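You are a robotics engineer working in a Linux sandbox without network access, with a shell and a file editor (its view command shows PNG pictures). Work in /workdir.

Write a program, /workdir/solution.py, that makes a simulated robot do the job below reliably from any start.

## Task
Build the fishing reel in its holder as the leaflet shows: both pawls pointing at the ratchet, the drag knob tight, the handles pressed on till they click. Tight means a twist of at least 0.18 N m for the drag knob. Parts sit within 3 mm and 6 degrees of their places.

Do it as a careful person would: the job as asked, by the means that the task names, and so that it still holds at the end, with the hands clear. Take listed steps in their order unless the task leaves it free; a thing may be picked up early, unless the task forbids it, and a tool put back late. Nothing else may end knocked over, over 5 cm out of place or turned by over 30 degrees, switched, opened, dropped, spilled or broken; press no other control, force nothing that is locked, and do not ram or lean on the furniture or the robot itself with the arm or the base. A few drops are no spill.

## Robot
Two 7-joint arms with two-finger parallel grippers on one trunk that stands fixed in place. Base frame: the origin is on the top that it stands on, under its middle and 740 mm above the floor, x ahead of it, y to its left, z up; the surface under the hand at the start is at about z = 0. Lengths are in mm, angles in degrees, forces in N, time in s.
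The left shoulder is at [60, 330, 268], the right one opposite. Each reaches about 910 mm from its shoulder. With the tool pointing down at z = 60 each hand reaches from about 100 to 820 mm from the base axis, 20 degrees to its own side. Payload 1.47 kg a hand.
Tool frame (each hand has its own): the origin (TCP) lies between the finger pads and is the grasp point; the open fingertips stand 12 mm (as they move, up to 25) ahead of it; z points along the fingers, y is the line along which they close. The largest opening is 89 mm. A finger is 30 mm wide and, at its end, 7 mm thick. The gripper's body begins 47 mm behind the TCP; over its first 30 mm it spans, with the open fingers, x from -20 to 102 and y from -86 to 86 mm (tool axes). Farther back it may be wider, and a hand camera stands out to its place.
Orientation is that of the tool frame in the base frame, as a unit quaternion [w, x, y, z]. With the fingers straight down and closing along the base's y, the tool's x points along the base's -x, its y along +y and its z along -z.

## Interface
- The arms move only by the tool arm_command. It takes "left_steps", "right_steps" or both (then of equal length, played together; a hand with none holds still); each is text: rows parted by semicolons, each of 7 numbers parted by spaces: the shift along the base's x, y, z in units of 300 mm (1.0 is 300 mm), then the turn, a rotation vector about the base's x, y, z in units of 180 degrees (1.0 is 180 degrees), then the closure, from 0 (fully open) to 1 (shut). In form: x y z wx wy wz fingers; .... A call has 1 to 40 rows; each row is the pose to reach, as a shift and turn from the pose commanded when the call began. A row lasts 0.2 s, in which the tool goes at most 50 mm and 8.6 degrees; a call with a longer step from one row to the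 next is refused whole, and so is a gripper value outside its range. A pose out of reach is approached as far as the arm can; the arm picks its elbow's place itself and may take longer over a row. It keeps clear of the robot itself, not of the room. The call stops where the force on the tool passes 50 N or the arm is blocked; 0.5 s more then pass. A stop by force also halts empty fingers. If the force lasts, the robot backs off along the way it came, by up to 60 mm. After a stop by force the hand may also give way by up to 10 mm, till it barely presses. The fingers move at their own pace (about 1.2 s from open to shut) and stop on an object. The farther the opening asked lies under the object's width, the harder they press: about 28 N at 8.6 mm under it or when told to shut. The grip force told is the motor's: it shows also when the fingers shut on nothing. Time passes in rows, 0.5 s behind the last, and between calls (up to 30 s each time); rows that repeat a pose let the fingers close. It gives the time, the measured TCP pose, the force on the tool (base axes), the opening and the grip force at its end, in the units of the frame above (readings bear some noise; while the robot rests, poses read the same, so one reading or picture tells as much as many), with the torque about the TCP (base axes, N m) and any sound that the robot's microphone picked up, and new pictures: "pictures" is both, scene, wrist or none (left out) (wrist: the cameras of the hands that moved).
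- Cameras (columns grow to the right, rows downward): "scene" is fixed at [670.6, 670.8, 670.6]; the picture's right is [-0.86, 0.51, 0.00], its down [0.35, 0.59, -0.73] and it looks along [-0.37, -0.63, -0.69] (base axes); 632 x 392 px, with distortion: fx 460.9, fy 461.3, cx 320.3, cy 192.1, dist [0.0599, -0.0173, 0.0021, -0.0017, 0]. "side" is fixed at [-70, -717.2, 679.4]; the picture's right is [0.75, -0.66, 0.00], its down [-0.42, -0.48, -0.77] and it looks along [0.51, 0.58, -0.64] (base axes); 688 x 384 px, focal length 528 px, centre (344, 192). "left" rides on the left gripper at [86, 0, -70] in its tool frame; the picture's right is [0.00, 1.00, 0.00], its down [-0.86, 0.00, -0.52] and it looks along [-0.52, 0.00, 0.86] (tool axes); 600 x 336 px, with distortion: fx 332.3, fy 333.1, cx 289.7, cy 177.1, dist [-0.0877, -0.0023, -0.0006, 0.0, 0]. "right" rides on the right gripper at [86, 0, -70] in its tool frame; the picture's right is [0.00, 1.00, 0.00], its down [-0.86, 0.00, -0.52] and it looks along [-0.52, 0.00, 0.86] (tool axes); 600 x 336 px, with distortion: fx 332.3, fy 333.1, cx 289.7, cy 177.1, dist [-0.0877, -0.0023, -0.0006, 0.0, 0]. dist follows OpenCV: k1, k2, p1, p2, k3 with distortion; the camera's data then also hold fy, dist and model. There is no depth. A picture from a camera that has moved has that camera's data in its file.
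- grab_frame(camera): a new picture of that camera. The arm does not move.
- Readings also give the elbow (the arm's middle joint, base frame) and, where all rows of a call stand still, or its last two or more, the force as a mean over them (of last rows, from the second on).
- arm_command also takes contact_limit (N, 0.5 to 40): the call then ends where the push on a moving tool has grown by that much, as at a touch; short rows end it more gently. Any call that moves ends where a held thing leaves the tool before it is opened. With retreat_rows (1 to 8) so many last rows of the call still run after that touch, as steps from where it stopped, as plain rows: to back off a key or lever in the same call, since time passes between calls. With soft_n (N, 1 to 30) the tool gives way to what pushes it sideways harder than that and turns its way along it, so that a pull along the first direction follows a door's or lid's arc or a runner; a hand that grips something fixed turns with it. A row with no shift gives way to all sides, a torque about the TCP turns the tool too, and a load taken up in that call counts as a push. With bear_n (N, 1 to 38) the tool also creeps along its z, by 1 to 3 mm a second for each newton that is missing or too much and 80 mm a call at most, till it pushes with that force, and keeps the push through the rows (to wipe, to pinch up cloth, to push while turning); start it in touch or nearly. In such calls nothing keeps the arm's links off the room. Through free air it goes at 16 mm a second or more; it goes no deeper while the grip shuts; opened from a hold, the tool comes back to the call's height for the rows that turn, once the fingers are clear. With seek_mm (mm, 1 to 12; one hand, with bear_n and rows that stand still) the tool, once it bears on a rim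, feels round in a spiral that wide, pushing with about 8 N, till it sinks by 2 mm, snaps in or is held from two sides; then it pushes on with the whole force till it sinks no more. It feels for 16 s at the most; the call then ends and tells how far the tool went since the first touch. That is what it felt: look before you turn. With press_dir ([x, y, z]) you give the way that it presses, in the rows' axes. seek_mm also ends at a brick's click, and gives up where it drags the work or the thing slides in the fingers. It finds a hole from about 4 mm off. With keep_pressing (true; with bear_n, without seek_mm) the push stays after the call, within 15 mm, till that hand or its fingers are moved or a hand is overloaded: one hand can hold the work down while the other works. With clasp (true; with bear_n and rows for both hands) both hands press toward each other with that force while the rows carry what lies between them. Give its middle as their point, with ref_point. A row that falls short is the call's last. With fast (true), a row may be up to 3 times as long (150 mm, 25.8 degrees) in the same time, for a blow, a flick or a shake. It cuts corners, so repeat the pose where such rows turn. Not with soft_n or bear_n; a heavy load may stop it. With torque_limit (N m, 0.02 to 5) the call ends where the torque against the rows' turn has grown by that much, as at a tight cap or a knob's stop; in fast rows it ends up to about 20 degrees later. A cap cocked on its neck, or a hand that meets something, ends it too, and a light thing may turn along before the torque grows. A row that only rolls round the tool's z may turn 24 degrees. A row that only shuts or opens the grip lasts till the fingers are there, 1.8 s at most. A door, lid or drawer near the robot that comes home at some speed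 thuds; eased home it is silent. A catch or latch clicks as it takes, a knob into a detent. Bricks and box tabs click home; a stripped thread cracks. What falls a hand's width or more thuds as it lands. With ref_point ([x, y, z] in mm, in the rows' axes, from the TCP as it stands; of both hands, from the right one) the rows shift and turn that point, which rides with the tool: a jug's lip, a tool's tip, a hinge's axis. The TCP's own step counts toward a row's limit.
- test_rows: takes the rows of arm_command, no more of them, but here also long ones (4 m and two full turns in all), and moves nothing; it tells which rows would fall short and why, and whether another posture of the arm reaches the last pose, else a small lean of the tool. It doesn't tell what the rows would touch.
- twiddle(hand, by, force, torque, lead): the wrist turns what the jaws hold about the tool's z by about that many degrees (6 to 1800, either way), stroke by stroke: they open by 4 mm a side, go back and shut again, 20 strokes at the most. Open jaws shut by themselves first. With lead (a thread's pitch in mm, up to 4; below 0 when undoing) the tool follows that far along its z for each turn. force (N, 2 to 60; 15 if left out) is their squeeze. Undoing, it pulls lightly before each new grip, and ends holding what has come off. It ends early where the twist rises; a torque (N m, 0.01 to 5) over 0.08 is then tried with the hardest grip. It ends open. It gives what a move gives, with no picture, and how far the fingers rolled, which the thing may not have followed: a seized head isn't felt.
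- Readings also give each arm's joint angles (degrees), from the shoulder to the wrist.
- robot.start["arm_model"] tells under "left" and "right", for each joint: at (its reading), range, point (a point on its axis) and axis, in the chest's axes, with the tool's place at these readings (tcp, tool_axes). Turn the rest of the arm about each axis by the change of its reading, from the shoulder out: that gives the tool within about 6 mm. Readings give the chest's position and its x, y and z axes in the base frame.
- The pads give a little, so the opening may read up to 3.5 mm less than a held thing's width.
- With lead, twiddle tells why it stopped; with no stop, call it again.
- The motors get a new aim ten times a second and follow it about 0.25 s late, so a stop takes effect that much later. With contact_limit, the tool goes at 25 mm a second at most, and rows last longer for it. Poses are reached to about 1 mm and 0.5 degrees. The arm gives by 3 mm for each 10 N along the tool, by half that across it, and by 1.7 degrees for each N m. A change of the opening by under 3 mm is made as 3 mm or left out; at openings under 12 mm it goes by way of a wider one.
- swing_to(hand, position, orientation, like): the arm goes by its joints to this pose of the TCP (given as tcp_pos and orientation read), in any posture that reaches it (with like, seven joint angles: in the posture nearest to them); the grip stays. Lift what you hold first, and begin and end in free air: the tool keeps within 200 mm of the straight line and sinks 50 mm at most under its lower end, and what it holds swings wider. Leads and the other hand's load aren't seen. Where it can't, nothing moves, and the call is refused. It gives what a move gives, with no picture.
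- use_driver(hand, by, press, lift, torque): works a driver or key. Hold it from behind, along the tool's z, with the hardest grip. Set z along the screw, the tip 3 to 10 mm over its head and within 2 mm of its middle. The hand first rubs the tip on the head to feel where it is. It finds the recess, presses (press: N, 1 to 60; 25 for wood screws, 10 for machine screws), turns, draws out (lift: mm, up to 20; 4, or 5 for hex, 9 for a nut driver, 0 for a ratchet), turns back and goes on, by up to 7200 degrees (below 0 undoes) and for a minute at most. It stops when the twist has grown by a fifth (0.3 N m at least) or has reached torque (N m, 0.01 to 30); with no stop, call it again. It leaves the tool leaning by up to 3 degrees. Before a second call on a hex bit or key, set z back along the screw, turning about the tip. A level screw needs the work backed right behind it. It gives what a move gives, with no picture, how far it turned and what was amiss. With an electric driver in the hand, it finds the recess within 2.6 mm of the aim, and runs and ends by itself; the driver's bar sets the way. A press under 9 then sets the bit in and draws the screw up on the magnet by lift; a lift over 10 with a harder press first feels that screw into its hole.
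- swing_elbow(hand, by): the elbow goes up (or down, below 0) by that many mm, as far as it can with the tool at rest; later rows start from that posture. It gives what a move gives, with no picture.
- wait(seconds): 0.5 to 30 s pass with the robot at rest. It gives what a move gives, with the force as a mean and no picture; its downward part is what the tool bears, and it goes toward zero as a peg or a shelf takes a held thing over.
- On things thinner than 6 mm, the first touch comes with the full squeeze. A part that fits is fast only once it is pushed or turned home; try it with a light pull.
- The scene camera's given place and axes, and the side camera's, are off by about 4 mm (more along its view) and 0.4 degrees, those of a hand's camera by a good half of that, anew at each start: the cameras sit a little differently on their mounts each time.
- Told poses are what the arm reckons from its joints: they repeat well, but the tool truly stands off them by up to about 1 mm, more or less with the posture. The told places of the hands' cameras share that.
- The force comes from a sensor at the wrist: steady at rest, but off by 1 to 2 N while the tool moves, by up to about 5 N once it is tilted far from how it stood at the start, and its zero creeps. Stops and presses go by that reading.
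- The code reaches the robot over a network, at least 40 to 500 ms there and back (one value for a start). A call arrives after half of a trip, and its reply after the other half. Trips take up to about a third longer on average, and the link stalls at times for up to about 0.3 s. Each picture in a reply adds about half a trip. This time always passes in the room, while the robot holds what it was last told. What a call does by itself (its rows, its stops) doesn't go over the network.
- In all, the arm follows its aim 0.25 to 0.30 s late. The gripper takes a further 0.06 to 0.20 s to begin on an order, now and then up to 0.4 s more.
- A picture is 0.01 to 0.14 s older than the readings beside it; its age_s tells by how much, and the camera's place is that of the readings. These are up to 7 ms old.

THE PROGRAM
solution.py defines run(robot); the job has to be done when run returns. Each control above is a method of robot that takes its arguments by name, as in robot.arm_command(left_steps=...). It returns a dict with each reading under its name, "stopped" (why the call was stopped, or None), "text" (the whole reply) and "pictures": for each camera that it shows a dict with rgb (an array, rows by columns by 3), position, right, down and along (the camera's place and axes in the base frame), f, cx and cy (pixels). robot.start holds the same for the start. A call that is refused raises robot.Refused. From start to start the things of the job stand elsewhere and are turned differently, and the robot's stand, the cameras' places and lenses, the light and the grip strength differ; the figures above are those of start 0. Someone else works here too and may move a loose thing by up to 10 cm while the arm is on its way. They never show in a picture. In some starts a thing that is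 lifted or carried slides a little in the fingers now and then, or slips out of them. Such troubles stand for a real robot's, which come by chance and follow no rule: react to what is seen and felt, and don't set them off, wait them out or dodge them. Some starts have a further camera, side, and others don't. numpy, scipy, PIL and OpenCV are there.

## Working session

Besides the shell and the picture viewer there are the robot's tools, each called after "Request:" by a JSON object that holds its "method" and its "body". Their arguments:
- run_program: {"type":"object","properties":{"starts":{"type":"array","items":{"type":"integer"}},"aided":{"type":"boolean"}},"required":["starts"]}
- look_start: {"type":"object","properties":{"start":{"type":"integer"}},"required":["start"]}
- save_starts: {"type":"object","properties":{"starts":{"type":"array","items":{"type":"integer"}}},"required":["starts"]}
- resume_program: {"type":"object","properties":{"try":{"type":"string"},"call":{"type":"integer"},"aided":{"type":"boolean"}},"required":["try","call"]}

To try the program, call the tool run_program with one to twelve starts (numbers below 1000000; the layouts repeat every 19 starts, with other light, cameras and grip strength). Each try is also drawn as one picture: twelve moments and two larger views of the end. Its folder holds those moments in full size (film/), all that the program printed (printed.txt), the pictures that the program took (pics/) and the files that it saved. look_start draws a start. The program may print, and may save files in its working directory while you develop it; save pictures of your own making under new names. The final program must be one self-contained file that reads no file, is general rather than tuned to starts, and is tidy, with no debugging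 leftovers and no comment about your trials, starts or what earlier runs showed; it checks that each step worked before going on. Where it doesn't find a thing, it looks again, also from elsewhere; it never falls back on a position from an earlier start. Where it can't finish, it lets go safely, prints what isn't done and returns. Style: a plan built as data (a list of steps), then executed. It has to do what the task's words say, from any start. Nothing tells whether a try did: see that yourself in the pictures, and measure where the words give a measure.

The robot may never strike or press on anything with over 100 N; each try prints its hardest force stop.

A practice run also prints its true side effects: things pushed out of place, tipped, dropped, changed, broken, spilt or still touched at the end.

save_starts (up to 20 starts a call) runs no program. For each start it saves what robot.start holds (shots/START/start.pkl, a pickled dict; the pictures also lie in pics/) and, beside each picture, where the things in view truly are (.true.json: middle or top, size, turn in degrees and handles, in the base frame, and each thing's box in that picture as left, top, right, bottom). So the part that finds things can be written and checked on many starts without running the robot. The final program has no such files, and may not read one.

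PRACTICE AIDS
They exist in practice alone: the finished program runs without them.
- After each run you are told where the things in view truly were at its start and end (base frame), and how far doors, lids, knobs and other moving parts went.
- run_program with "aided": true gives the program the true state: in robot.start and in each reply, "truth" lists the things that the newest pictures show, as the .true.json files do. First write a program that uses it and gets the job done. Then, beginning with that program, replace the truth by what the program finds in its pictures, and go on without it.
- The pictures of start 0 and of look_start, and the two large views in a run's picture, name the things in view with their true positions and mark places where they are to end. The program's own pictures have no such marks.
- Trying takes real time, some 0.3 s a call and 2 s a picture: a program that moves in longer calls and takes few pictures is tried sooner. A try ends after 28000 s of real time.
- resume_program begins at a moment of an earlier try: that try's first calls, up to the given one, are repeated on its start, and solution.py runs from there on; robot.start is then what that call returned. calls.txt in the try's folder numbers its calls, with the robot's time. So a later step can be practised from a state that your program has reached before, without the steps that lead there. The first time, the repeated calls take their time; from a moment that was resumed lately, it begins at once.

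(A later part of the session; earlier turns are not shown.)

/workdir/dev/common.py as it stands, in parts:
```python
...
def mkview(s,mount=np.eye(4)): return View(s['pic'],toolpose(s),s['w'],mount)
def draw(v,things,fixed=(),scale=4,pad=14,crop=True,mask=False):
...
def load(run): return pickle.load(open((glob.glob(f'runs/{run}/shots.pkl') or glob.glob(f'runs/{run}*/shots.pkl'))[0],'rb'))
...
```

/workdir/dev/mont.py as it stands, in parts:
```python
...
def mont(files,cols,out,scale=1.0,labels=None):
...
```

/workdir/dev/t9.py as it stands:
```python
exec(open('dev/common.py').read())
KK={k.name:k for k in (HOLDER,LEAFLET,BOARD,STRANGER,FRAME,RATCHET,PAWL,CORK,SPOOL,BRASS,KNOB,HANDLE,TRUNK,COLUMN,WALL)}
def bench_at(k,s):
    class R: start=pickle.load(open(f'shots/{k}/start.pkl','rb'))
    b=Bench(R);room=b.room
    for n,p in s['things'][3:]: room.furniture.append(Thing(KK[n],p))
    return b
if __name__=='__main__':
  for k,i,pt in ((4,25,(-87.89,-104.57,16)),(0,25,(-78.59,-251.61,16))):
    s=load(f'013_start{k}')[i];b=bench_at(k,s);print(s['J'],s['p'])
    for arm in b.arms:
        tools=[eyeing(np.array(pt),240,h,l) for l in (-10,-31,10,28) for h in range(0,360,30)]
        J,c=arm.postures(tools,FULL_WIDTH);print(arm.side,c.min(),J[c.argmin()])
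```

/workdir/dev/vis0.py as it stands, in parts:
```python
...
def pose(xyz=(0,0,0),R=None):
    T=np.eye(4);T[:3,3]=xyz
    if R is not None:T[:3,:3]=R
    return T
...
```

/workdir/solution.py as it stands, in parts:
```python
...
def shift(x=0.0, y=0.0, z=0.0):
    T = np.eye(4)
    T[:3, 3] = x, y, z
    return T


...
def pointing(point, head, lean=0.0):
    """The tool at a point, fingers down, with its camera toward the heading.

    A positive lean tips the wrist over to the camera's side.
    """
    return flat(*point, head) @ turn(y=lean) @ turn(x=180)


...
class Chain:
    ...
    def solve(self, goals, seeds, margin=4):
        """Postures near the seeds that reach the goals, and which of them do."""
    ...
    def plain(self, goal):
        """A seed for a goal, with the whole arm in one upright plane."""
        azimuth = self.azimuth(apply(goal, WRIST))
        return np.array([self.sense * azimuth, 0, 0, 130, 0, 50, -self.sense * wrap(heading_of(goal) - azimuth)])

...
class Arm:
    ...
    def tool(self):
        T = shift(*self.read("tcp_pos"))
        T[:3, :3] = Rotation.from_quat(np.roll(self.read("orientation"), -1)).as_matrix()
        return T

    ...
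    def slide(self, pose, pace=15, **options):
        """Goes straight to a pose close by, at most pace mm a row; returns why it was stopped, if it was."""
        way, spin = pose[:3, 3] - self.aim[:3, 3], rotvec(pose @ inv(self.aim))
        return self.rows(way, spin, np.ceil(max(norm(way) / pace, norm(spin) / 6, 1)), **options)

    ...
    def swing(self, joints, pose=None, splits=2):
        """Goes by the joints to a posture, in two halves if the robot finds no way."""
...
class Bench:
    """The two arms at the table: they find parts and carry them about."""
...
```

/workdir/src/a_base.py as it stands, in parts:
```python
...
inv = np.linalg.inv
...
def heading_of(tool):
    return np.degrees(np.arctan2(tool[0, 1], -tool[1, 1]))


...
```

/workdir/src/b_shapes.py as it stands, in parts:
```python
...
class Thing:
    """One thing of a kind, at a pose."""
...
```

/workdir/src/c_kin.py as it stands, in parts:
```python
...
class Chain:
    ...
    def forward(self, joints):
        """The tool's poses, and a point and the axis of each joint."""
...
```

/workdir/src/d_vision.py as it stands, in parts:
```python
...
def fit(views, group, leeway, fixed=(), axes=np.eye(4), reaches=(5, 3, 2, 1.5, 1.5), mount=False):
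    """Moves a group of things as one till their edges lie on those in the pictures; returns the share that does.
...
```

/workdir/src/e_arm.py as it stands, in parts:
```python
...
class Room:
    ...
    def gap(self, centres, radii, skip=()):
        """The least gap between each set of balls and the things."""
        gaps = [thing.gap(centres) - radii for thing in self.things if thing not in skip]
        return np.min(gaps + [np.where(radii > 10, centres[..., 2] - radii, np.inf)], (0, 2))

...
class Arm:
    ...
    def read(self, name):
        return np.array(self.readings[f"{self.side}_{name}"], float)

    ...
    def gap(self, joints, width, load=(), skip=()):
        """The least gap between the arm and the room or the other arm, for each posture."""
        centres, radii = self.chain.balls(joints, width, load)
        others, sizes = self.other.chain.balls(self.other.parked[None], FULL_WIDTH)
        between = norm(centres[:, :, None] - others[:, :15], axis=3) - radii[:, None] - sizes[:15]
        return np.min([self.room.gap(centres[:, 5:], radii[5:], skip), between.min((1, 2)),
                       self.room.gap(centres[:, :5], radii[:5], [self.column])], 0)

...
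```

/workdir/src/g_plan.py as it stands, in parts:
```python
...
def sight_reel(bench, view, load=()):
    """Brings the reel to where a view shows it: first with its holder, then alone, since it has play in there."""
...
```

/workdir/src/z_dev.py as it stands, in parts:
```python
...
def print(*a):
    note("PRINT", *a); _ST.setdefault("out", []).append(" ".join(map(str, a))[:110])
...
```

```bash
cd /workdir; grep -v "recognise\|chart\|specks\|reply.*as was asked" runs/014_start5/log.txt | sed -n '5,400p' | cut -c1-170 | awk '/ turn /{n++; if(n>3 && n%6) next} {print}' | head -190
```

```text
  79.3 #19 c57 STEP put the frame on the holder 0
  91.3 #21 c63 pick look frame[242.44 198.42 -0.00 y-38.7 t0.0] 0.49
  93.7 #22 c65 pick look frame[242.52 198.43 0.00 y-37.3 t0.0] 0.50
  99.1 #22 c68 gripped 10.1 0.20 [0.4 0.  0.1]
 101.3 #23 c70 load frame[242.28 198.75 110.45 y-37.1 t0.0] 0.39 [-0.34  0.08  0.15]
 107.5 #24 c73 reel holder[375.75 49.38 -0.27 y-0.0 t0.0] 0.81
 107.5 #24 c73 load frame[376.00 49.37 28.77 y-90.8 t0.1] 0.53 [-0.12 -0.38  0.78]
 112.2 #24 c75 lowered frame 0 [0 0] -0.26 8 [ 0.3  0.1 -1.8] [ 0.   -0.18]
 119.5 #25 c80 reel holder[375.49 49.01 -0.20 y0.1 t0.0] 0.60
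 119.5 #25 c80 frame [0.28 -0.61 15.74 y-89.8 t0.1] 0.66
 119.5 #25 c80 check frame[375.43 48.32 14.35 y-89.8 t0.1] 0.73 [ 0.69 -0.05 -1.46] 0.12
 119.5 #25 c80 STEP put the ratchet on the frame 0
 153.9 #31 c101 pick look ratchet[317.54 354.61 0.00 y13.6 t0.0] 0.62
 157.4 #32 c103 pick look ratchet[317.87 354.71 0.00 y15.6 t0.0] 0.59
 162.4 #32 c106 gripped 22.1 0.90 [ 0.2 -0.2 -0.1]
 164.7 #33 c108 load ratchet[318.14 354.99 110.53 y15.2 t0.1] 0.68 [0.38 0.34 0.07]
 168.6 #34 c111 reel holder[375.46 49.58 -0.39 y-0.1 t0.0] 0.71
 168.6 #34 c111 frame [-0.15 -0.58 14.54 y-90.0 t0.1] 0.70
 168.6 #34 c111 load ratchet[375.50 48.76 93.15 y-44.7 t0.3] 0.70 [ 0.19 -0.09  0.08]
 179.5 #34 c115 lowered ratchet 0 [0 0] 1.80 69 [ 0.2 -0.1  0.3] [-0.19  0.32]
 181.7 #34 c117 lowered ratchet 1 [0. 0.] 2.00 69 [ 0.2 -0.3  0.1] [-0.18 -0.05]
 184.2 #34 c119 lowered ratchet 2 [0.5 0. ] 1.80 69 [0.1 0.3 0.1] [ 0.52 -0.24]
 187.0 #34 c121 lowered ratchet 3 [-0.5  0. ] 1.60 69 [-0.1 -0.1  0.4] [-0.05  0.47]
 189.5 #34 c123 lowered ratchet 4 [0.  0.5] 1.69 69 [-1.2  2.5  8.3] [-0.03 -0.38]
 192.4 #34 c125 lowered ratchet 5 [-0.  -0.5] 1.59 69 [-2.7  2.5  9.3] [0.11 0.52]
 195.4 #34 c127 lowered ratchet 6 [1. 0.] 1.59 69 [-2.9  2.3  8.7] [ 0.96 -0.18]
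 198.8 #34 c129 lowered ratchet 7 [0.71 0.71] 1.59 69 [0.1 0.  0.3] [ 0.68 -1.17]
 201.3 #34 c131 lowered ratchet 8 [0. 1.] 1.40 69 [-0.4  1.2  7.9] [ 0.19 -0.92]
 209.4 #35 c136 reel holder[375.26 49.09 -0.10 y0.2 t0.0] 0.58
 209.4 #35 c136 frame [-0.81 -0.14 14.54 y-89.3 t0.1] 0.67
 209.4 #35 c136 check ratchet[374.09 48.83 19.55 y-43.4 t0.4] 0.62 [-0.17 -0.33  1.1 ] 0.67
 209.4 #35 c136 STEP put the pawl on the frame 0
 213.9 #36 c139 pick look pawl[355.47 248.17 0.00 y-0.1 t0.0] 0.75
 217.6 #37 c141 pick look pawl[355.84 247.96 0.00 y0.1 t0.0] 0.82
 223.1 #37 c144 gripped 14.0 0.68 [ 0.3 -0.2  0.2]
 225.3 #38 c146 load pawl[355.88 248.43 110.43 y-0.2 t0.1] 0.75 [0.04 0.16 0.07]
 232.4 #39 c149 reel holder[375.62 49.07 -0.42 y0.0 t0.0] 0.53
 232.4 #39 c149 frame [-0.93 -0.40 14.54 y-88.8 t0.1] 0.53
 232.4 #39 c149 load pawl[374.81 17.32 38.60 y90.9 t0.2] 0.27 [ 0.3  -0.06  0.03]
 235.4 #39 c151 lowered pawl 0 [0 0] 15.78 14 [0.2 0.  0.3] [-0.26 -0.38]
 236.2 #40 c153 reel holder[375.75 49.05 -0.54 y0.0 t0.0] 0.57
 236.2 #40 c153 frame [-1.00 -0.57 14.54 y-88.9 t0.1] 0.51
 236.2 #40 c153 load pawl[375.72 16.10 36.91 y91.3 t0.2] 0.28 [-0.23  0.1  -0.01]
 241.1 #40 c156 lowered pawl 1 [0 0] 1.90 14 [-0.1  0.2  0.3] [0.42 0.34]
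 243.7 #40 c158 lowered pawl 2 [0.5 0. ] 1.70 14 [-0.2  0.3  0.5] [0.36 0.05]
 246.3 #40 c160 lowered pawl 3 [-0.5  0. ] 1.90 14 [-0.2  0.6  0.3] [ 0.31 -0.15]
 249.0 #40 c162 lowered pawl 4 [0.  0.5] 1.90 14 [-0.2  0.9  0. ] [ 0.25 -0.21]
 251.7 #40 c164 lowered pawl 5 [-0.  -0.5] 2.00 14 [-0.4  2.2  0.5] [ 0.25 -0.21]
 255.1 #40 c167 lowered pawl 6 [1. 0.] 1.80 14 [-2.8  4.5  8.8] [0.34 0.09]
 258.3 #40 c169 lowered pawl 7 [0.71 0.71] 1.80 14 [0.  1.  0.1] [0.3  0.05]
 261.2 #40 c171 lowered pawl 8 [0. 1.] 1.80 14 [-1.3  1.7  1.3] [ 0.29 -0.17]
 263.9 #40 c173 lowered pawl 9 [-0.71  0.71] 1.70 14 [-2.8  3.3  2.3] [ 0.33 -0.33]
 266.7 #40 c175 lowered pawl 10 [-1.  0.] 1.70 14 [-0.8  1.1  0.5] [ 0.29 -0.45]
 269.2 #40 c177 lowered pawl 11 [-0.71 -0.71] 1.70 14 [-1.4  6.   9. ] [ 0.28 -0.05]
 272.1 #40 c179 lowered pawl 12 [-0. -1.] 1.60 14 [-2.4  4.1  8.9] [0.48 0.35]
 275.1 #40 c181 lowered pawl 13 [ 0.71 -0.71] 1.70 14 [-2.7  3.4  8.7] [0.2  0.05]
 275.1 #40 c181 PRINT put the pawl on the frame: the pawl does not go on
 275.1 #40 c181 STEP put the pawl on the frame 1
 281.1 #41 c184 load pawl[220.56 -139.69 110.37 y-88.8 t0.1] 0.82 [ 0.1  -0.29  0.04]
 288.3 #41 c186 set down pawl[220.06 -139.39 -0.43 y-88.8 t0.1] -0.66
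 295.6 #42 c191 pick look pawl[373.00 358.11 0.00 y21.2 t0.0] 0.74
 299.3 #43 c193 pick look pawl[373.40 358.49 0.00 y21.0 t0.0] 0.75
 305.3 #43 c196 gripped 14.0 0.28 [ 0.   0.1 -0.1]
 307.6 #44 c198 load pawl[373.91 358.43 110.21 y20.5 t0.0] 0.74 [0.53 0.27 0.09]
 314.7 #45 c201 reel holder[375.95 48.90 -0.75 y-0.1 t0.0] 0.53
 314.7 #45 c201 frame [-0.93 -0.86 14.54 y-89.5 t0.1] 0.51
 314.7 #45 c201 load pawl[375.05 16.28 37.72 y91.2 t0.2] 0.20 [-0.05 -0.05 -0.01]
 318.0 #45 c203 lowered pawl 0 [0 0] 16.03 14 [-0.2  0.2  0.1] [-0.54 -0.25]
 318.8 #46 c205 reel holder[375.76 49.16 -0.70 y-0.0 t0.0] 0.57
 318.8 #46 c205 frame [-0.89 -0.94 14.54 y-89.5 t0.1] 0.51
 318.8 #46 c205 load pawl[375.02 15.84 36.80 y90.4 t0.3] 0.25 [ 0.07 -0.2   0.02]
 321.9 #46 c207 lowered pawl 1 [0 0] 14.95 14 [-0.1  0.  -0.3] [ 0.52 -0.  ]
 326.7 #46 c211 lowered pawl 2 [1. 0.] 2.05 14 [-0.2  0.2  0.2] [0.63 0.18]
 330.2 #46 c214 lowered pawl 3 [-0.5  0. ] 2.05 14 [-0.2  1.1  0.2] [0.66 0.04]
 333.9 #46 c217 lowered pawl 4 [0.  0.5] 1.96 14 [-0.8  3.   1.2] [0.61 0.  ]
 336.6 #46 c219 lowered pawl 5 [-0.  -0.5] 1.95 14 [-0.8  3.4  1.6] [0.6  0.04]
 339.3 #46 c221 lowered pawl 6 [1. 0.] 1.85 14 [-0.9  3.6  1.5] [ 0.56 -0.06]
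 342.1 #46 c223 lowered pawl 7 [0.71 0.71] 1.85 14 [-0.7  3.8  2.1] [ 0.54 -0.08]
 344.8 #46 c225 lowered pawl 8 [0. 1.] 1.85 14 [-2.4  3.9  2.7] [ 0.5  -0.06]
 347.5 #46 c227 lowered pawl 9 [-0.71  0.71] 1.85 14 [-0.3  0.6  0.2] [ 0.48 -0.1 ]
 350.3 #46 c229 lowered pawl 10 [-1.  0.] 2.05 14 [-0.4  0.3  0.1] [ 0.66 -0.6 ]
 354.4 #46 c232 lowered pawl 11 [-0.71 -0.71] 1.85 14 [-0.8  2.8  1.3] [ 0.3  -0.14]
 357.2 #46 c234 lowered pawl 12 [-0. -1.] 1.95 14 [1.1 2.9 1. ] [ 0.4  -0.22]
 359.9 #46 c236 lowered pawl 13 [ 0.71 -0.71] 1.85 14 [0.9 2.9 0.8] [0.42 0.1 ]
 359.9 #46 c236 PRINT put the pawl on the frame: the pawl does not go on
 359.9 #46 c236 STEP put the pawl on the frame 2
 364.4 #47 c239 load pawl[219.13 20.37 109.95 y0.7 t0.6] 0.81 [-0.23  0.09  0.04]
 371.8 #47 c241 set down pawl[219.96 19.53 -0.44 y0.4 t0.2] -1.44
 384.7 #49 c249 pick look pawl[219.40 19.18 0.00 y0.8 t0.0] 0.82
 388.5 #50 c251 pick look pawl[219.42 19.38 0.00 y0.6 t0.0] 0.91
 393.8 #50 c254 gripped 14.0 0.33 [-0.1  0.1 -0.1]
 396.0 #51 c256 load pawl[218.79 19.12 110.05 y0.3 t0.1] 0.68 [ 0.33 -0.41  0.04]
 402.2 #52 c259 reel holder[375.80 49.01 -0.46 y-0.0 t0.0] 0.64
 402.2 #52 c259 frame [-0.74 -0.10 14.54 y-89.5 t0.1] 0.53
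 402.2 #52 c259 load pawl[375.64 14.87 37.79 y90.4 t0.4] 0.88 [0.57 0.09 0.06]
 405.6 #52 c261 lowered pawl 0 [0 0] 15.71 14 [-0.3 -0.1 -0.3] [ 0.45 -0.77]
 406.4 #53 c263 reel holder[375.96 49.05 -0.39 y-0.0 t0.0] 0.65
 406.4 #53 c263 frame [-0.58 0.95 14.54 y-90.8 t0.1] 0.56
 406.4 #53 c263 load pawl[375.03 16.26 37.05 y91.1 t0.3] 0.84 [0.28 0.05 0.04]
 409.5 #53 c265 lowered pawl 1 [0 0] 15.38 14 [-0.1  0.1 -0.1] [0.1  0.57]
 414.4 #53 c269 lowered pawl 2 [1. 0.] 1.58 14 [ 0.  -0.1  0.3] [-1.19 -0.12]
 417.5 #53 c271 lowered pawl 3 [-0.5  0. ] 1.78 14 [ 0.2 -0.7  0.7] [ 0.11 -0.33]
 420.0 #53 c273 lowered pawl 4 [0.  0.5] 1.60 14 [0.1 0.4 7.8] [-0.32  0.37]
 423.0 #53 c275 lowered pawl 5 [-0.  -0.5] 1.60 14 [-2.5  1.2  8.6] [-0.27  0.11]
 425.9 #53 c277 lowered pawl 6 [1. 0.] 1.79 14 [-0.9  2.8  8.6] [-1.03 -0.26]
 428.9 #53 c279 lowered pawl 7 [0.71 0.71] 1.60 14 [-2.2  1.9  9.6] [-1.23  0.84]
 431.9 #53 c281 lowered pawl 8 [0. 1.] 1.60 14 [-0.9  0.4  7.9] [-0.34  0.63]
 434.7 #53 c283 lowered pawl 9 [-0.71  0.71] 1.59 14 [ 0.1 -1.6  7.1] [0.02 0.55]
 437.5 #53 c285 lowered pawl 10 [-1.  0.] 1.60 14 [-1.6 -3.   6.8] [0.06 0.36]
 440.2 #53 c287 lowered pawl 11 [-0.71 -0.71] 1.48 14 [-4.6 -2.8  8. ] [ 0.27 -0.16]
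 449.3 #54 c292 reel holder[375.24 49.32 -0.03 y-0.0 t0.0] 0.72
 449.3 #54 c292 frame [-0.55 1.09 14.54 y-90.7 t0.1] 0.72
 449.3 #54 c292 check pawl[374.41 18.62 19.69 y89.2 t0.3] 0.83 [ 0.71 -0.11  1.18] -0.13
 449.3 #54 c292 STEP put the pawl on the frame 0
 461.7 #56 c299 pick look pawl[219.96 -138.73 0.00 y-88.5 t0.0] 0.78
 465.4 #57 c301 pick look pawl[220.09 -138.59 0.00 y-88.5 t0.0] 0.82
 470.4 #57 c304 gripped 14.0 0.28 [0.2 0.2 0. ]
 472.7 #58 c306 load pawl[220.35 -138.52 109.87 y-88.7 t0.2] 0.84 [-0.02  0.37  0.03]
 478.7 #59 c309 reel holder[375.38 49.69 -0.48 y0.0 t0.0] 0.64
 478.7 #59 c309 frame [-0.51 0.18 14.54 y-90.0 t0.1] 0.59
 478.7 #59 c309 load pawl[374.68 82.93 38.15 y-91.4 t0.3] 0.78 [-0.07  0.05  0.02]
 481.9 #59 c311 lowered pawl 0 [0 0] 15.49 14 [-0.1 -0.1 -0.5] [0.54 0.06]
 482.8 #60 c313 reel holder[375.42 49.86 -0.59 y-0.0 t0.0] 0.67
 482.8 #60 c313 frame [-0.60 -0.27 14.54 y-89.9 t0.1] 0.57
 482.8 #60 c313 load pawl[374.80 82.95 36.63 y-90.3 t0.4] 0.80 [-0.01  0.08  0.02]
 488.0 #60 c316 lowered pawl 1 [0 0] 1.68 14 [0.4 0.  0. ] [-0.67  0.52]
 490.8 #60 c318 lowered pawl 2 [0.5 0. ] 1.88 14 [0.4 0.1 0.3] [-0.95 -0.42]
 493.3 #60 c320 lowered pawl 3 [-0.5  0. ] 1.78 14 [-1.4 -0.8  6.8] [0.07 0.52]
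 496.3 #60 c322 lowered pawl 4 [0.  0.5] 1.78 14 [-2.2 -2.1  7.2] [0.01 0.88]
 499.2 #60 c324 lowered pawl 5 [-0.  -0.5] 1.78 14 [-1.1 -2.2  7.6] [-0.35  0.12]
 502.2 #60 c326 lowered pawl 6 [1. 0.] 1.88 14 [-1.4 -2.7  7.2] [-1.25  0.53]
 505.1 #60 c328 lowered pawl 7 [0.71 0.71] 1.68 14 [-0.6 -1.2  7.1] [-0.81  1.26]
 508.1 #60 c330 lowered pawl 8 [0. 1.] 2.08 14 [-2.3 -2.5  7.6] [0.1  1.38]
 511.9 #60 c333 lowered pawl 9 [-0.71  0.71] 1.68 14 [-2.1 -2.6  7.5] [0.5  0.98]
 514.8 #60 c335 lowered pawl 10 [-1.  0.] 1.88 14 [-1.4 -1.8  7.7] [0.59 0.58]
 517.7 #60 c337 lowered pawl 11 [-0.71 -0.71] 1.68 14 [-1.1 -1.   6.9] [ 0.59 -0.22]
 520.6 #60 c339 lowered pawl 12 [-0. -1.] 1.68 14 [-1.7 -1.1  7.6] [ 0.01 -1.04]
 523.6 #60 c341 lowered pawl 13 [ 0.71 -0.71] 1.98 14 [-1.3 -2.2  7.2] [-0.91 -0.61]
 523.6 #60 c341 PRINT put the pawl on the frame: the pawl does not go on
 523.6 #60 c341 STEP put the pawl on the frame 1
 527.7 #61 c344 load pawl[279.70 299.57 109.06 y-89.9 t0.2] 0.82 [-0.87  0.07 -0.04]
 535.2 #61 c346 set down pawl[280.30 300.37 -0.34 y-89.9 t0.2] -0.39
 546.0 #63 c354 pick look pawl[279.89 300.94 -0.00 y-89.3 t0.0] 0.75
 549.7 #64 c356 pick look pawl[279.69 300.96 -0.00 y-89.1 t0.0] 0.90
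 555.1 #64 c359 gripped 14.0 0.39 [0.1 0.6 0. ]
 557.4 #65 c361 load pawl[279.25 300.46 109.48 y-89.4 t0.0] 0.73 [-0.    0.32  0.02]
 563.0 #66 c364 reel holder[375.31 49.81 -0.33 y-0.0 t0.0] 0.60
 563.0 #66 c364 frame [-0.71 -1.84 14.54 y-88.7 t0.1] 0.55
 563.0 #66 c364 load pawl[374.81 82.15 37.56 y-90.2 t0.5] 0.81 [ 0.1  -0.16  0.02]
 568.3 #66 c367 lowered pawl 0 [0 0] 1.76 14 [0.4 0.3 0. ] [-0.26  0.23]
 570.9 #66 c369 lowered pawl 1 [0. 0.] 1.56 14 [ 0.4 -0.1  0.1] [-0.66  0.12]
 573.7 #66 c371 lowered pawl 2 [0.5 0. ] 1.56 14 [-0.1  0.3  0.2] [-0.56  0.14]
 576.2 #66 c373 lowered pawl 3 [-0.5  0. ] 1.56 14 [-0.9 -0.6  6.5] [-0.54  0.22]
 579.4 #66 c375 lowered pawl 4 [0.  0.5] 1.56 14 [-2.3 -0.6  7.4] [-0.41  0.52]
 582.3 #66 c377 lowered pawl 5 [-0.  -0.5] 1.56 14 [1.4 2.8 5.2] [-0.38  0.42]
 585.2 #66 c379 lowered pawl 6 [1. 0.] 1.56 14 [-0.4  0.1  6.2] [-0.54  0.1 ]
 588.0 #66 c381 lowered pawl 7 [0.71 0.71] 1.46 14 [-1.9 -0.9  7.3] [-0.48  0.16]
 596.4 #67 c386 reel holder[374.94 49.99 -0.07 y-0.2 t0.0] 0.61
 596.4 #67 c386 frame [-0.69 -1.44 14.54 y-89.3 t0.1] 0.65
 596.4 #67 c386 check pawl[373.73 80.67 19.68 y-87.6 t0.0] 0.80 [ 0.38 -0.21  1.21] 1.84
 596.4 #67 c386 STEP put the cork washer on the frame 0
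 600.8 #68 c389 peg [0.26 0.83]
 600.8 #68 c389 peg [0.65 0.27]
 610.9 #69 c394 pick look cork washer[448.66 253.85 20.00 y89.3 t0.0] 0.63
 614.0 #70 c396 pick look cork washer[448.67 253.79 20.00 y89.3 t0.0] 0.71
 619.4 #70 c399 gripped 34.7 0.41 [-0.2 -0.1  0.1]
 621.5 #71 c401 load cork washer[448.63 254.19 110.70 y89.3 t0.0] 0.81 [ 0.32 -0.26  0.2 ]
 624.8 #72 c404 reel holder[376.01 49.58 -0.17 y-0.1 t0.0] 0.62
 624.8 #72 c404 frame [-0.49 -0.82 14.54 y-89.6 t0.1] 0.58
 624.8 #72 c404 load cork washer[375.04 48.87 92.99 y60.5 t0.4] 0.80 [-0.61 -0.53  0.01]
 635.8 #72 c408 lowered cork washer 0 [0 0] 1.32 56 [ 0.1 -0.2  0.6] [-0.25 -0.21]
 643.6 #73 c413 reel holder[375.28 49.04 0.01 y0.1 t0.0] 0.71
 643.6 #73 c413 frame [-0.62 -0.83 14.54 y-89.4 t0.1] 0.74
 643.6 #73 c413 check cork washer[374.46 48.16 32.44 y60.8 t0.4] 0.87 [-0.12  0.13  0.9 ] 0.11
 643.6 #73 c413 STEP put the spool on the frame 0
 656.8 #75 c420 pick look spool[395.23 -115.96 -0.00 y120.2 t0.0] 0.74
 659.7 #76 c422 pick look spool[395.71 -117.78 0.00 y121.9 t0.0] 0.08
 659.7 #76 c422 PRINT put the spool on the frame: the spool is no longer where it was
 659.7 #76 c422 STEP put the spool on the frame 1
 707.4 #88 c453 pick look spool[424.20 -162.22 0.00 y120.1 t0.0] 0.74
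 710.4 #89 c455 pick look spool[424.29 -161.99 0.00 y120.2 t0.0] 0.65
 715.5 #89 c458 gripped 24.1 0.29 [ 0.5  0.2 -0.1]
 717.8 #90 c460 load spool[425.31 -162.72 109.51 y120.1 t0.2] 0.77 [-0.81  0.58  0.39]
 721.8 #91 c463 reel holder[375.51 49.66 -0.48 y0.0 t0.0] 0.59
 721.8 #91 c463 frame [-0.62 -1.62 14.54 y-89.3 t0.1] 0.64
 721.8 #91 c463 load spool[374.58 49.01 92.89 y90.6 t0.3] 0.82 [ 0.71 -0.15  0.82]
 732.6 #91 c467 lowered spool 0 [0 0] 0.72 51 [ 0.1  0.4 -2.1] [-0.11 -0.2 ]
 739.8 #92 c472 reel holder[375.32 50.18 -0.14 y-0.0 t0.0] 0.73
 739.8 #92 c472 frame [-0.63 -1.58 14.54 y-89.3 t0.1] 0.78
 739.8 #92 c472 check spool[374.87 48.47 37.17 y90.6 t0.4] 0.90 [-0.13 -0.21  0.76] -0.06
```

```bash
cd /workdir; grep -v "recognise\|chart\|specks\|reply.*as was asked\| reel \| frame \[" runs/014_start5/log.txt | awk '$1>739' | cut -c1-170 | awk '/ press /&&!/STEP/{n++; if(n>14) next} {print}' | head -100; grep -h "refused\|no way" runs/014_start*/log.txt | cut -c1-230 | head
```

```text
 739.8 #92 c472 check spool[374.87 48.47 37.17 y90.6 t0.4] 0.90 [-0.13 -0.21  0.76] -0.06
 739.8 #92 c472 STEP put the brass washer on the frame 0
 744.9 #93 c475 peg [0.26 0.83]
 744.9 #93 c475 peg [0.09 0.27]
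 755.3 #94 c480 pick look brass washer[447.57 183.97 20.00 y89.2 t0.0] 0.83
 758.4 #95 c482 pick look brass washer[447.95 183.98 20.00 y89.2 t0.0] 0.83
 763.4 #95 c485 gripped 25.2 0.67 [-0.1  0.   0.1]
 765.5 #96 c487 load brass washer[447.87 184.03 111.06 y89.2 t0.0] 0.81 [ 0.49 -0.18  0.14]
 770.1 #97 c490 load brass washer[374.61 48.71 92.99 y75.7 t0.1] 0.83 [-0.4   0.15  0.06]
 778.9 #97 c494 lowered brass washer 0 [0 0] 1.58 16 [ 0.  -0.3  0.2] [-0.28 -0.36]
 782.2 #97 c497 lowered brass washer 1 [0. 0.] 1.48 16 [-0.2 -0.2  0.1] [-0.14 -0.22]
 788.2 #98 c502 check brass washer[374.81 48.12 72.26 y75.6 t0.4] 0.72 [0.32 0.09 1.03] -0.01
 788.2 #98 c502 STEP put the drag knob on the frame 0
 809.7 #101 c513 pick look drag knob[451.90 -246.17 0.00 y30.0 t0.0] 0.87
 813.4 #102 c515 pick look drag knob[452.06 -245.92 0.00 y29.9 t0.0] 0.89
 818.5 #102 c518 gripped 31.9 0.36 [-0.1  0.3 -0.2]
 820.7 #103 c520 load drag knob[452.33 -245.69 110.46 y29.9 t0.0] 0.84 [-0.05  0.11  0.14]
 825.6 #104 c523 load drag knob[375.32 47.84 93.23 y60.2 t0.2] 0.75 [-0.04  0.    0.13]
 831.3 #104 c525 lowered drag knob 0 [0 0] 0.76 4 [0.2 0.7 0.2] [0.36 0.33]
 838.7 #105 c530 check drag knob[374.75 48.71 83.67 y61.0 t0.0] 0.74 [0.41 0.18 0.16] 0.62
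 838.7 #105 c530 STEP tighten the drag knob 0
 856.5 #105 c535 turn 0 225.00 0.02 None 30.8 [ 0.2  2.9 -0.3] [-0.46  0.93 -0.52]
 867.0 #105 c539 turn 1 225.00 0.02 None 31.6 [-0.2  3.3 -0.4] [-0.06  0.93 -0.52]
 879.3 #105 c543 turn 2 225.00 0.01 None 30.8 [ 0.   2.  -0.4] [-0.36  0.63 -0.52]
 889.8 #105 c547 turn 3 225.00 0.02 None 31.6 [ 0.1  3.2 -0.4] [ 0.14  0.43 -0.52]
 900.9 #105 c551 turn 4 225.00 0.04 None 30.8 [-0.7  3.2  1.9] [-0.06  0.53  0.08]
 911.6 #105 c555 turn 5 225.00 0.02 None 31.9 [0.3 3.4 0. ] [ 0.14  0.73 -0.02]
 922.6 #105 c559 turn 6 225.00 0.03 None 30.8 [ 0.   3.  -0.2] [-0.16  0.53 -0.22]
 932.1 #105 c563 turn 7 225.00 0.03 None 31.9 [-0.1  3.7 -0.4] [ 0.24  0.93 -0.32]
 943.2 #105 c567 turn 8 225.00 0.03 None 30.8 [0.  3.4 0. ] [ 0.04  0.73 -0.42]
 951.6 #105 c571 reply right stopped in row 10 (right hand): the torque grew by the amount asked; the commanded pose is now the measured one {'stopped in row 10 (right ha
 951.6 #105 c571 turn 9 132.29 0.09 stopped in row 10 (right hand): the torque grew by the amount asked; the commanded pose is now the measured one 31.9 [-0.4  0.9  0.2] 
 952.7 #105 c572 turn 9 135.29 0.12 None 31.9 [ 0.2  0.6 -0.3] [ 0.44  0.53 -0.22]
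 953.7 #105 c573 turn 9 138.29 0.11 None 31.9 [0.3 0.4 0. ] [ 0.44  0.53 -0.22]
 954.8 #105 c574 turn 9 141.29 0.16 None 31.9 [ 0.3 -0.1 -0.1] [ 0.44  0.53 -0.22]
 955.9 #105 c575 turn 9 144.29 0.16 None 31.9 [ 0.3  0.2 -0.2] [ 0.44  0.53 -0.22]
 956.9 #105 c576 turn 9 147.29 0.19 None 31.9 [ 0.2  0.4 -0.3] [ 0.44  0.53 -0.22]
 958.0 #105 c577 turn 9 150.29 0.23 None 31.9 [ 0.2  0.5 -0.2] [ 0.44  0.53 -0.22]
 959.0 #105 c578 turn 9 153.29 0.27 None 31.9 [ 0.1  0.4 -0.4] [ 0.44  0.53 -0.22]
 960.1 #105 c579 back [-0.05  0.03 -0.08]
 965.6 #106 c584 knob 0.83 [-0.41 -0.04 61.07]
 965.6 #106 c584 STEP put the handle on the spool 0
 972.3 #107 c587 pick look handle[351.89 -226.57 7.73 y145.2 t88.0] 0.77
 976.0 #108 c589 pick look handle[351.65 -226.80 7.73 y144.9 t88.0] 0.81
 981.2 #108 c592 gripped 16.8 0.53 [ 0.1  0.3 -0.5]
 983.5 #109 c594 load handle[351.75 -226.71 117.72 y145.3 t87.9] 0.51 [-0.21 -0.26  0.02]
 983.5 #109 c594 refused right [ 60.4 -25.6  -4.1 166.1 -62.2  62.5 134.4] [ 31.53  -0.44   0.28 134.19   1.11  84.25   1.3 ] it found no way there; nothing moved
 988.2 #110 c597 load handle[259.96 -199.63 109.90 y-150.1 t0.1] 0.66 [0.29 0.37 0.02]
 995.5 #110 c599 set down handle[260.53 -199.88 -0.33 y-150.0 t0.1] -0.95
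1010.1 #112 c607 pick look handle[260.43 -200.35 0.00 y0.0 t0.0] 0.87
1013.4 #113 c609 pick look handle[260.65 -200.29 0.00 y0.0 t0.0] 0.90
1018.6 #113 c612 gripped 16.5 0.56 [-0.1  0.4 -0.2]
1020.9 #114 c614 load handle[260.53 -200.89 109.92 y-0.0 t0.0] 0.78 [0.24 0.1  0.08]
1025.2 #115 c617 load handle[376.35 88.13 79.72 y13.8 t0.5] 0.77 [-0.29  0.39  0.  ]
1031.3 #115 c620 lowered handle 0 [0 0] 1.94 12 [-0.2  0.2  0.5] [0.42 0.47]
1038.5 #116 c625 check handle[375.94 88.42 63.15 y14.2 t0.5] 0.73 [ 0.27 -0.01  1.26] 0.13
1038.5 #116 c625 STEP press the handle home 0
1048.8 #116 c629 press 3.20 -0.10 False
1049.8 #116 c630 press 1.50 -0.10 False
1050.9 #116 c631 press 0.70 2.00 False
1052.0 #116 c632 press 0.60 6.00 False
1053.0 #116 c633 press 0.60 7.00 False
1054.1 #116 c634 press 0.50 10.20 False
1055.2 #116 c635 press 0.70 13.70 False
1056.2 #116 c636 press 0.60 17.10 False
1057.3 #116 c637 press 0.50 18.50 False
1058.4 #116 c638 press 0.40 21.40 False
1059.4 #116 c639 press 0.20 23.80 False
1060.5 #116 c640 reply right None {'heard': 'snap'} [377.70 90.60 113.10]
1060.5 #116 c640 press -0.60 26.90 False
1061.6 #116 c641 press -0.60 28.40 False
1062.7 #116 c642 press -0.50 31.80 False
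1067.3 #116 c646 STEP press the handle home 1
1089.1 #116 c666 STEP press the handle home 2
1111.0 #116 c686 STEP press the handle home 3
 900.1 #94 c491 refused left [ 57.5   5.4   7.1 123.1 -15.6  47.6  74.7] [ 72.22  39.8    3.59  72.8    5.5   60.5  -47.59] it found no way there; nothing moved
 902.7 #94 c492 refused left [65.4 22.5  4.7 98.  -4.7 54.  13.4] [ 72.22  39.8    3.59  72.8    5.5   60.5  -47.59] it found no way there; nothing moved
 902.7 #94 c492 refused left [65.4 22.5  4.7 98.  -4.7 54.  13.4] [ 68.81  31.15   4.14  85.4    0.4   57.25 -17.1 ] it found no way there; nothing moved
 267.0 #37 c161 refused right [-67.3 -43.9  -1.5 136.6  -0.9  87.3 -68.1] [75.55 35.22 -0.   83.28 -0.01 61.49  9.79] it found no way there; nothing moved
 269.5 #37 c162 refused right [  1.8  -4.3   1.5 109.9  -0.2  74.5 -29.1] [75.55 35.22 -0.   83.28 -0.01 61.49  9.79] it found no way there; nothing moved
 271.4 #37 c163 refused right [ 38.5  15.6   0.9  96.4   0.   68.2 -10. ] [75.55 35.22 -0.   83.28 -0.01 61.49  9.79] it found no way there; nothing moved
 271.4 #37 c163 PRINT put the pawl on the frame: the arm cannot go there: it found no way there; nothing moved
 272.5 #37 c164 refused right [38.5 15.5  0.9 96.5  0.  68.1 -9.9] [  75.56   35.24   -0.     83.25   -0.01   61.5  -170.21] it found no way there; nothing moved
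 275.1 #37 c165 refused right [ 55.2  25.5   2.9  89.6  -1.4  65.1 -89.1] [  75.56   35.24   -0.     83.25   -0.01   61.5  -170.21] it found no way there; nothing moved
 276.8 #37 c166 refused right [  63.4   30.6    4.    86.1   -2.4   63.6 -128.6] [  75.56   35.24   -0.     83.25   -0.01   61.5  -170.21] it found no way there; nothing moved
```

```bash
cd /workdir; cat > dev/t12.py <<'E'
exec(open('dev/t9.py').read().split("if __name__")[0])
b=bench_at(4,dict(things=[]))
L,R=b.arms
for arm,J,tag in ((L,[72.22,39.8,3.59,72.8,5.5,60.5,-47.59],'no'),(L,[68.81,31.15,4.14,85.4,0.4,57.25,-17.1],'no'),(L,[65.4,22.5,4.7,98.,-4.7,54.,13.4],'ok'),(R,[75.55,35.22,0,83.28,0,61.49,9.79],'no'),(R,[63.4,30.6,4.,86.1,-2.4,63.6,-128.6],'ok'),(R,[60.4,-25.6,-4.1,166.1,-62.2,62.5,134.4],'from'),(R,[31.53,-0.44,0.28,134.19,1.11,84.25,1.3],'to')):
    J=np.array([J]);T,P,A=arm.chain.forward(J);print(tag,arm.side,'tcp',T[0,:3,3],'head',round(heading_of(T[0])),'elbow',P[0,3],'wrist',P[0,4],'gap',arm.gap(J,88))
print(L.chain.forward(L.parked[None])[1][0],L.parked)
E
python3 dev/t12.py; grep -h "refused" runs/014_start4/log.txt | cut -c1-150 | tail -12; ls runs/014_start4/film
```

```text
no left tcp [ 215.76 -331.74  165.84] head -120 elbow [126.77 112.06 459.71] wrist [ 214.01 -222.79  399.99] gap [35.38]
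no left tcp [ 249.51 -281.3   171.66] head -89 elbow [127.79 145.54 491.83] wrist [ 228.1  -180.49  408.49] gap [57.87]
ok left tcp [ 275.21 -224.73  174.1 ] head -59 elbow [123.24 182.33 518.84] wrist [ 235.82 -132.73  412.21] gap [94.34]
no right tcp [216.43 276.16 135.  ] head 66 elbow [ 113.03 -124.72  477.13] wrist [197.43 202.48 381.86] gap [21.68]
ok right tcp [303.86 229.25 162.23] head -163 elbow [ 143.85 -154.59  493.59] wrist [275.2  159.92 409.4 ] gap [115.5]
from right tcp [ 328.75 -210.26  140.41] head -35 elbow [  24.13 -400.71  554.99] wrist [ 170.94 -165.24  339.9 ] gap [71.21]
to right tcp [ 277.97 -189.4   139.36] head 30 elbow [ 102.84 -303.4   561.48] wrist [ 358.63 -144.84  380.69] gap [122.85]
[[ 60.33 330.08 268.1 ]
 [ 60.33 330.08 268.1 ]
 [-10.9  139.54 479.07]
 [  2.28 174.95 515.53]
 [123.33 498.82 576.82]
 [123.33 498.82 576.82]
 [149.98 570.04 479.8 ]] [-69.52 -43.96  -0.01 136.65  -0.    87.31 -69.5 ]
 267.0 #37 c161 refused right [-67.3 -43.9  -1.5 136.6  -0.9  87.3 -68.1] [75.55 35.22 -0.   83.28 -0.01 61.49  9.79] it found no way there; nothing m
 269.5 #37 c162 refused right [  1.8  -4.3   1.5 109.9  -0.2  74.5 -29.1] [75.55 35.22 -0.   83.28 -0.01 61.49  9.79] it found no way there; nothing m
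 271.4 #37 c163 refused right [ 38.5  15.6   0.9  96.4   0.   68.2 -10. ] [75.55 35.22 -0.   83.28 -0.01 61.49  9.79] it found no way there; nothing m
 272.5 #37 c164 refused right [38.5 15.5  0.9 96.5  0.  68.1 -9.9] [  75.56   35.24   -0.     83.25   -0.01   61.5  -170.21] it found no way there; no
 275.1 #37 c165 refused right [ 55.2  25.5   2.9  89.6  -1.4  65.1 -89.1] [  75.56   35.24   -0.     83.25   -0.01   61.5  -170.21] it found no way th
 276.8 #37 c166 refused right [  63.4   30.6    4.    86.1   -2.4   63.6 -128.6] [  75.56   35.24   -0.     83.25   -0.01   61.5  -170.21] it found no
 277.9 #37 c167 refused right [  63.4   30.5    4.1   86.2   -2.3   63.6 -128.5] [75.55 35.22 -0.   83.28 -0.01 61.49  9.79] it found no way there; no
 280.5 #37 c168 refused right [ 69.2  33.1   2.4  84.4  -1.5  62.7 -59.2] [75.55 35.22 -0.   83.28 -0.01 61.49  9.79] it found no way there; nothing m
 282.2 #37 c169 refused right [ 71.4  34.4   2.5  83.6  -1.5  62.4 -24.2] [75.55 35.22 -0.   83.28 -0.01 61.49  9.79] it found no way there; nothing m
00_0s.png
01_18s.png
02_37s.png
03_55s.png
04_79s.png
05_96s.png
06_123s.png
07_150s.png
08_178s.png
09_210s.png
10_247s.png
11_286s.png
```

View /workdir/runs/014_start4/film.png

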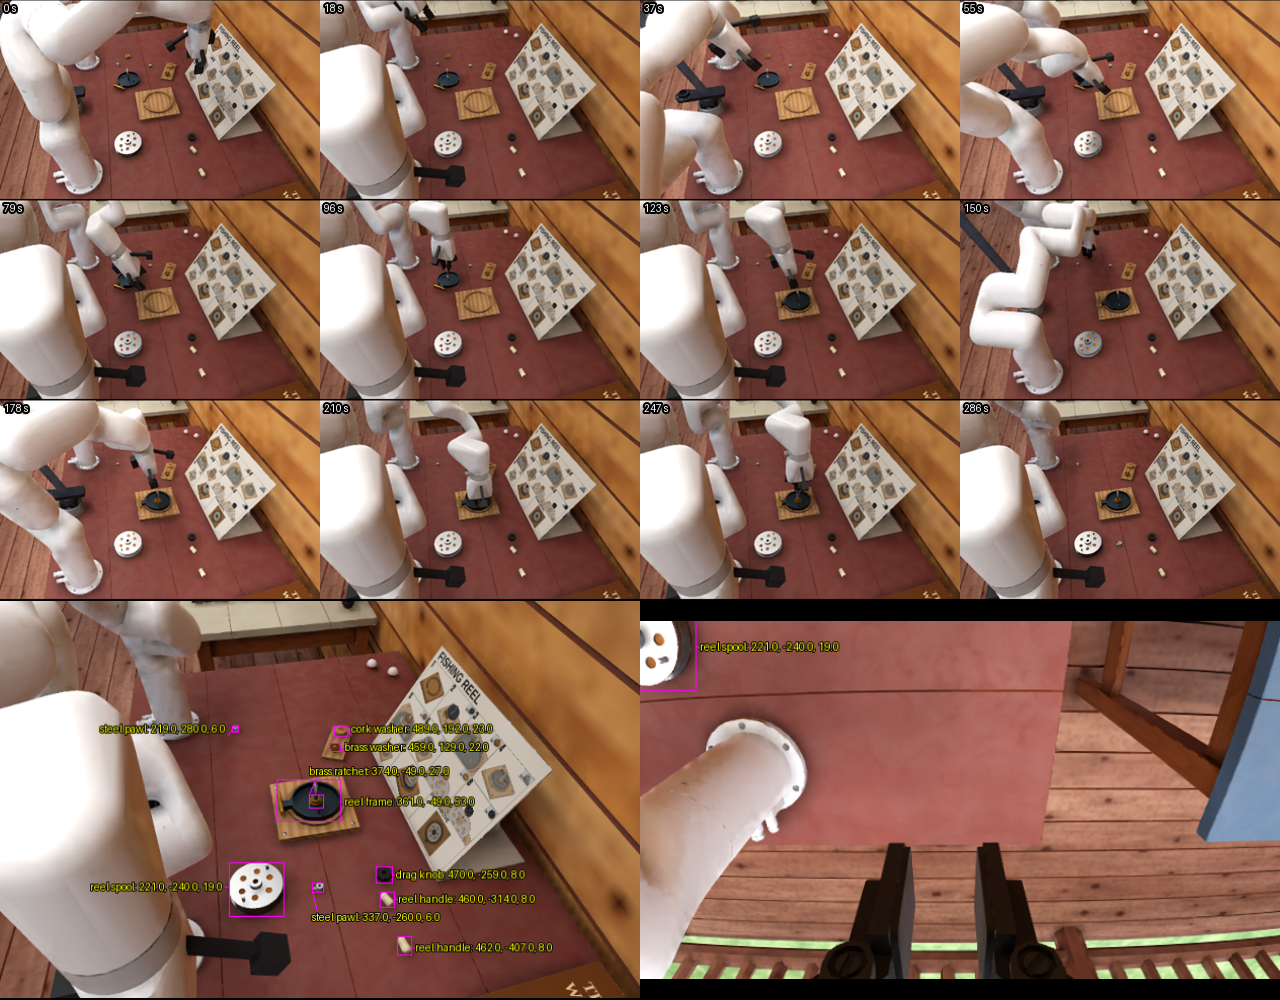

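```bash
cd /workdir; cat src/[a-f]_*.py > solution.py; cat >> solution.py <<'E'

def note(*a): pass
def run(robot):
    b=Bench(robot);L,R=b.arms
    for a in b.arms: a.slide(shift(z=max(350 - a.aim[2, 3], 0)) @ a.aim, 40)
    def sw(a,J):
        try: a.swing(np.array(J,float),None,0);return True
        except Trouble as e: return False
    for idle,work in ((L,R),(R,L)):
        s=-1 if idle is L else 1
        for name,P in (('now',(69.5,-44,0,136.6,0,87,69.5)),('up',(90,-20,0,130,0,70,0)),('back',(120,-20,0,130,0,70,0))):
            P=np.array(P,float);P[0]*=idle.chain.sense*idle.outward;P[6]*=idle.chain.sense*idle.outward
            sw(work,[10,-20,0,125,0,80,0]) 
            ok=sw(idle,P);out=[]
            for pt in ((300,280),(250,280),(219,280),(190,260),(160,220),(120,180),(188,330)):
                T=pointing((pt[0],pt[1]*idle.outward,135),60*idle.outward)
                J,r=work.chain.solve(T[None],work.chain.plain(T)[None])
                out.append('%d/%d'%(J[0,0],sw(work,J[0])))
                sw(work,[40,-10,0,125,0,80,0])
            print(idle.side,name,ok,idle.tool[:3,3].round(),*out)
E
```

```text
(no output)
```

Request:
{"method": "run_program", "body": {"starts": [4], "aided": true}}

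```text
start 4: the program ran to its end; ended at 127 s after 98 calls; force stops 0; side effects: none; picture: runs/015_start4/film.png
truly, at the start (base frame, mm): reel frame middle [252.0, 129.0, 37.0], turned -39.0 degrees; brass ratchet middle [277.0, 335.0, 7.0], turned -5.0 degrees; steel pawl middle [219.0, 280.0, 6.0], turned 65.0 degrees; steel pawl middle [389.0, 230.0, 6.0], turned 45.0 degrees; cork washer middle [489.0, 192.0, 23.0], turned -116.0 degrees; reel spool middle [221.0, -240.0, 19.0], turned 51.0 degrees; brass washer middle [459.0, 129.0, 22.0], turned -116.0 degrees; drag knob middle [470.0, -259.0, 8.0], turned 39.0 degrees; reel handle middle [460.0, -314.0, 8.0], turned 110.0 degrees; reel handle middle [462.0, -407.0, 8.0], turned 100.0 degrees; fishing reel leaflet middle [656.0, -77.0, 133.0], turned -87.0 degrees; peg board middle [474.0, 161.0, 12.0], turned -116.0 degrees; fishing bobber middle [665.0, 510.0, 15.0], turned -90.0 degrees; fishing bobber middle [715.0, 450.0, 15.0], turned -90.0 degrees
truly, at the end (base frame, mm): reel frame middle [252.0, 129.0, 37.0], turned -39.0 degrees; brass ratchet middle [277.0, 335.0, 7.0], turned -5.0 degrees; steel pawl middle [219.0, 280.0, 6.0], turned 65.0 degrees; steel pawl middle [389.0, 230.0, 6.0], turned 45.0 degrees; cork washer middle [489.0, 192.0, 23.0], turned -116.0 degrees; reel spool middle [221.0, -240.0, 19.0], turned 51.0 degrees; brass washer middle [459.0, 129.0, 22.0], turned -116.0 degrees; drag knob middle [470.0, -259.0, 8.0], turned 39.0 degrees; reel handle middle [460.0, -314.0, 8.0], turned 110.0 degrees; reel handle middle [462.0, -407.0, 8.0], turned 100.0 degrees; peg board middle [474.0, 161.0, 12.0], turned -116.0 degrees; fishing reel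 leaflet middle [656.0, -77.0, 133.0], turned -87.0 degrees
left now True [151. 572. 331.] 68/1 72/1 75/0 77/0 79/0 83/0 79/0
left up True [ 60. 704. 270.] 68/1 72/1 75/0 77/0 79/0 83/0 79/0
left back True [-126.  654.  270.] 68/1 72/1 75/0 77/0 79/0 83/1 79/0
right now True [ 150. -571.  331.] 68/1 72/1 75/0 77/0 79/0 83/0 79/0
right up True [  60. -703.  270.] 68/1 72/1 75/0 77/0 79/0 83/0 79/0
right back True [-126. -653.  270.] 68/1 72/1 75/0 77/0 79/0 83/1 79/0
```

```bash
cd /workdir; cat > dev/t13.py <<'E'
exec(open('dev/t9.py').read().split("if __name__")[0])
S=load('014_start5');ims=[]
for i in (39,45,52,59):
    s=S[i];v=mkview(s,s['mount']);reel=[Thing(KK[n],p.copy()) for n,p in s['reel']];ld=Thing(KK[s['load'][0]],s['load'][1].copy())
    dz=reel[0].pose[2,3]+16-reel[1].pose[2,3]
    for t in reel[1:]: t.pose=shift(z=dz)@t.pose
    class B: pass
    b=B();b.room=B();b.room.reel=reel
    sight_reel(b,v,[ld]);sh=fit([v],[ld],(0.7,0.3,0.2,0,0,2),axes=v.tool,reaches=(3,2,1.5,1.5))
    print(inv(reel[0].pose)@reel[1].pose[:,3],sh)
    im=draw(v,[*reel,ld],scale=3,crop=False);ims.append(im[100:,450:1350])
mont(ims,2,'dev/o.png')
E
python3 dev/t13.py
```

```text
[-1.06  0.25 16.    1.  ] 0.2705972491946962
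[-0.98 -0.25 16.    1.  ] 0.20213106356678728
[-0.77 -0.67 16.    1.  ] 0.877193228285281
[-0.57  0.81 16.    1.  ] 0.7832780788107767
```

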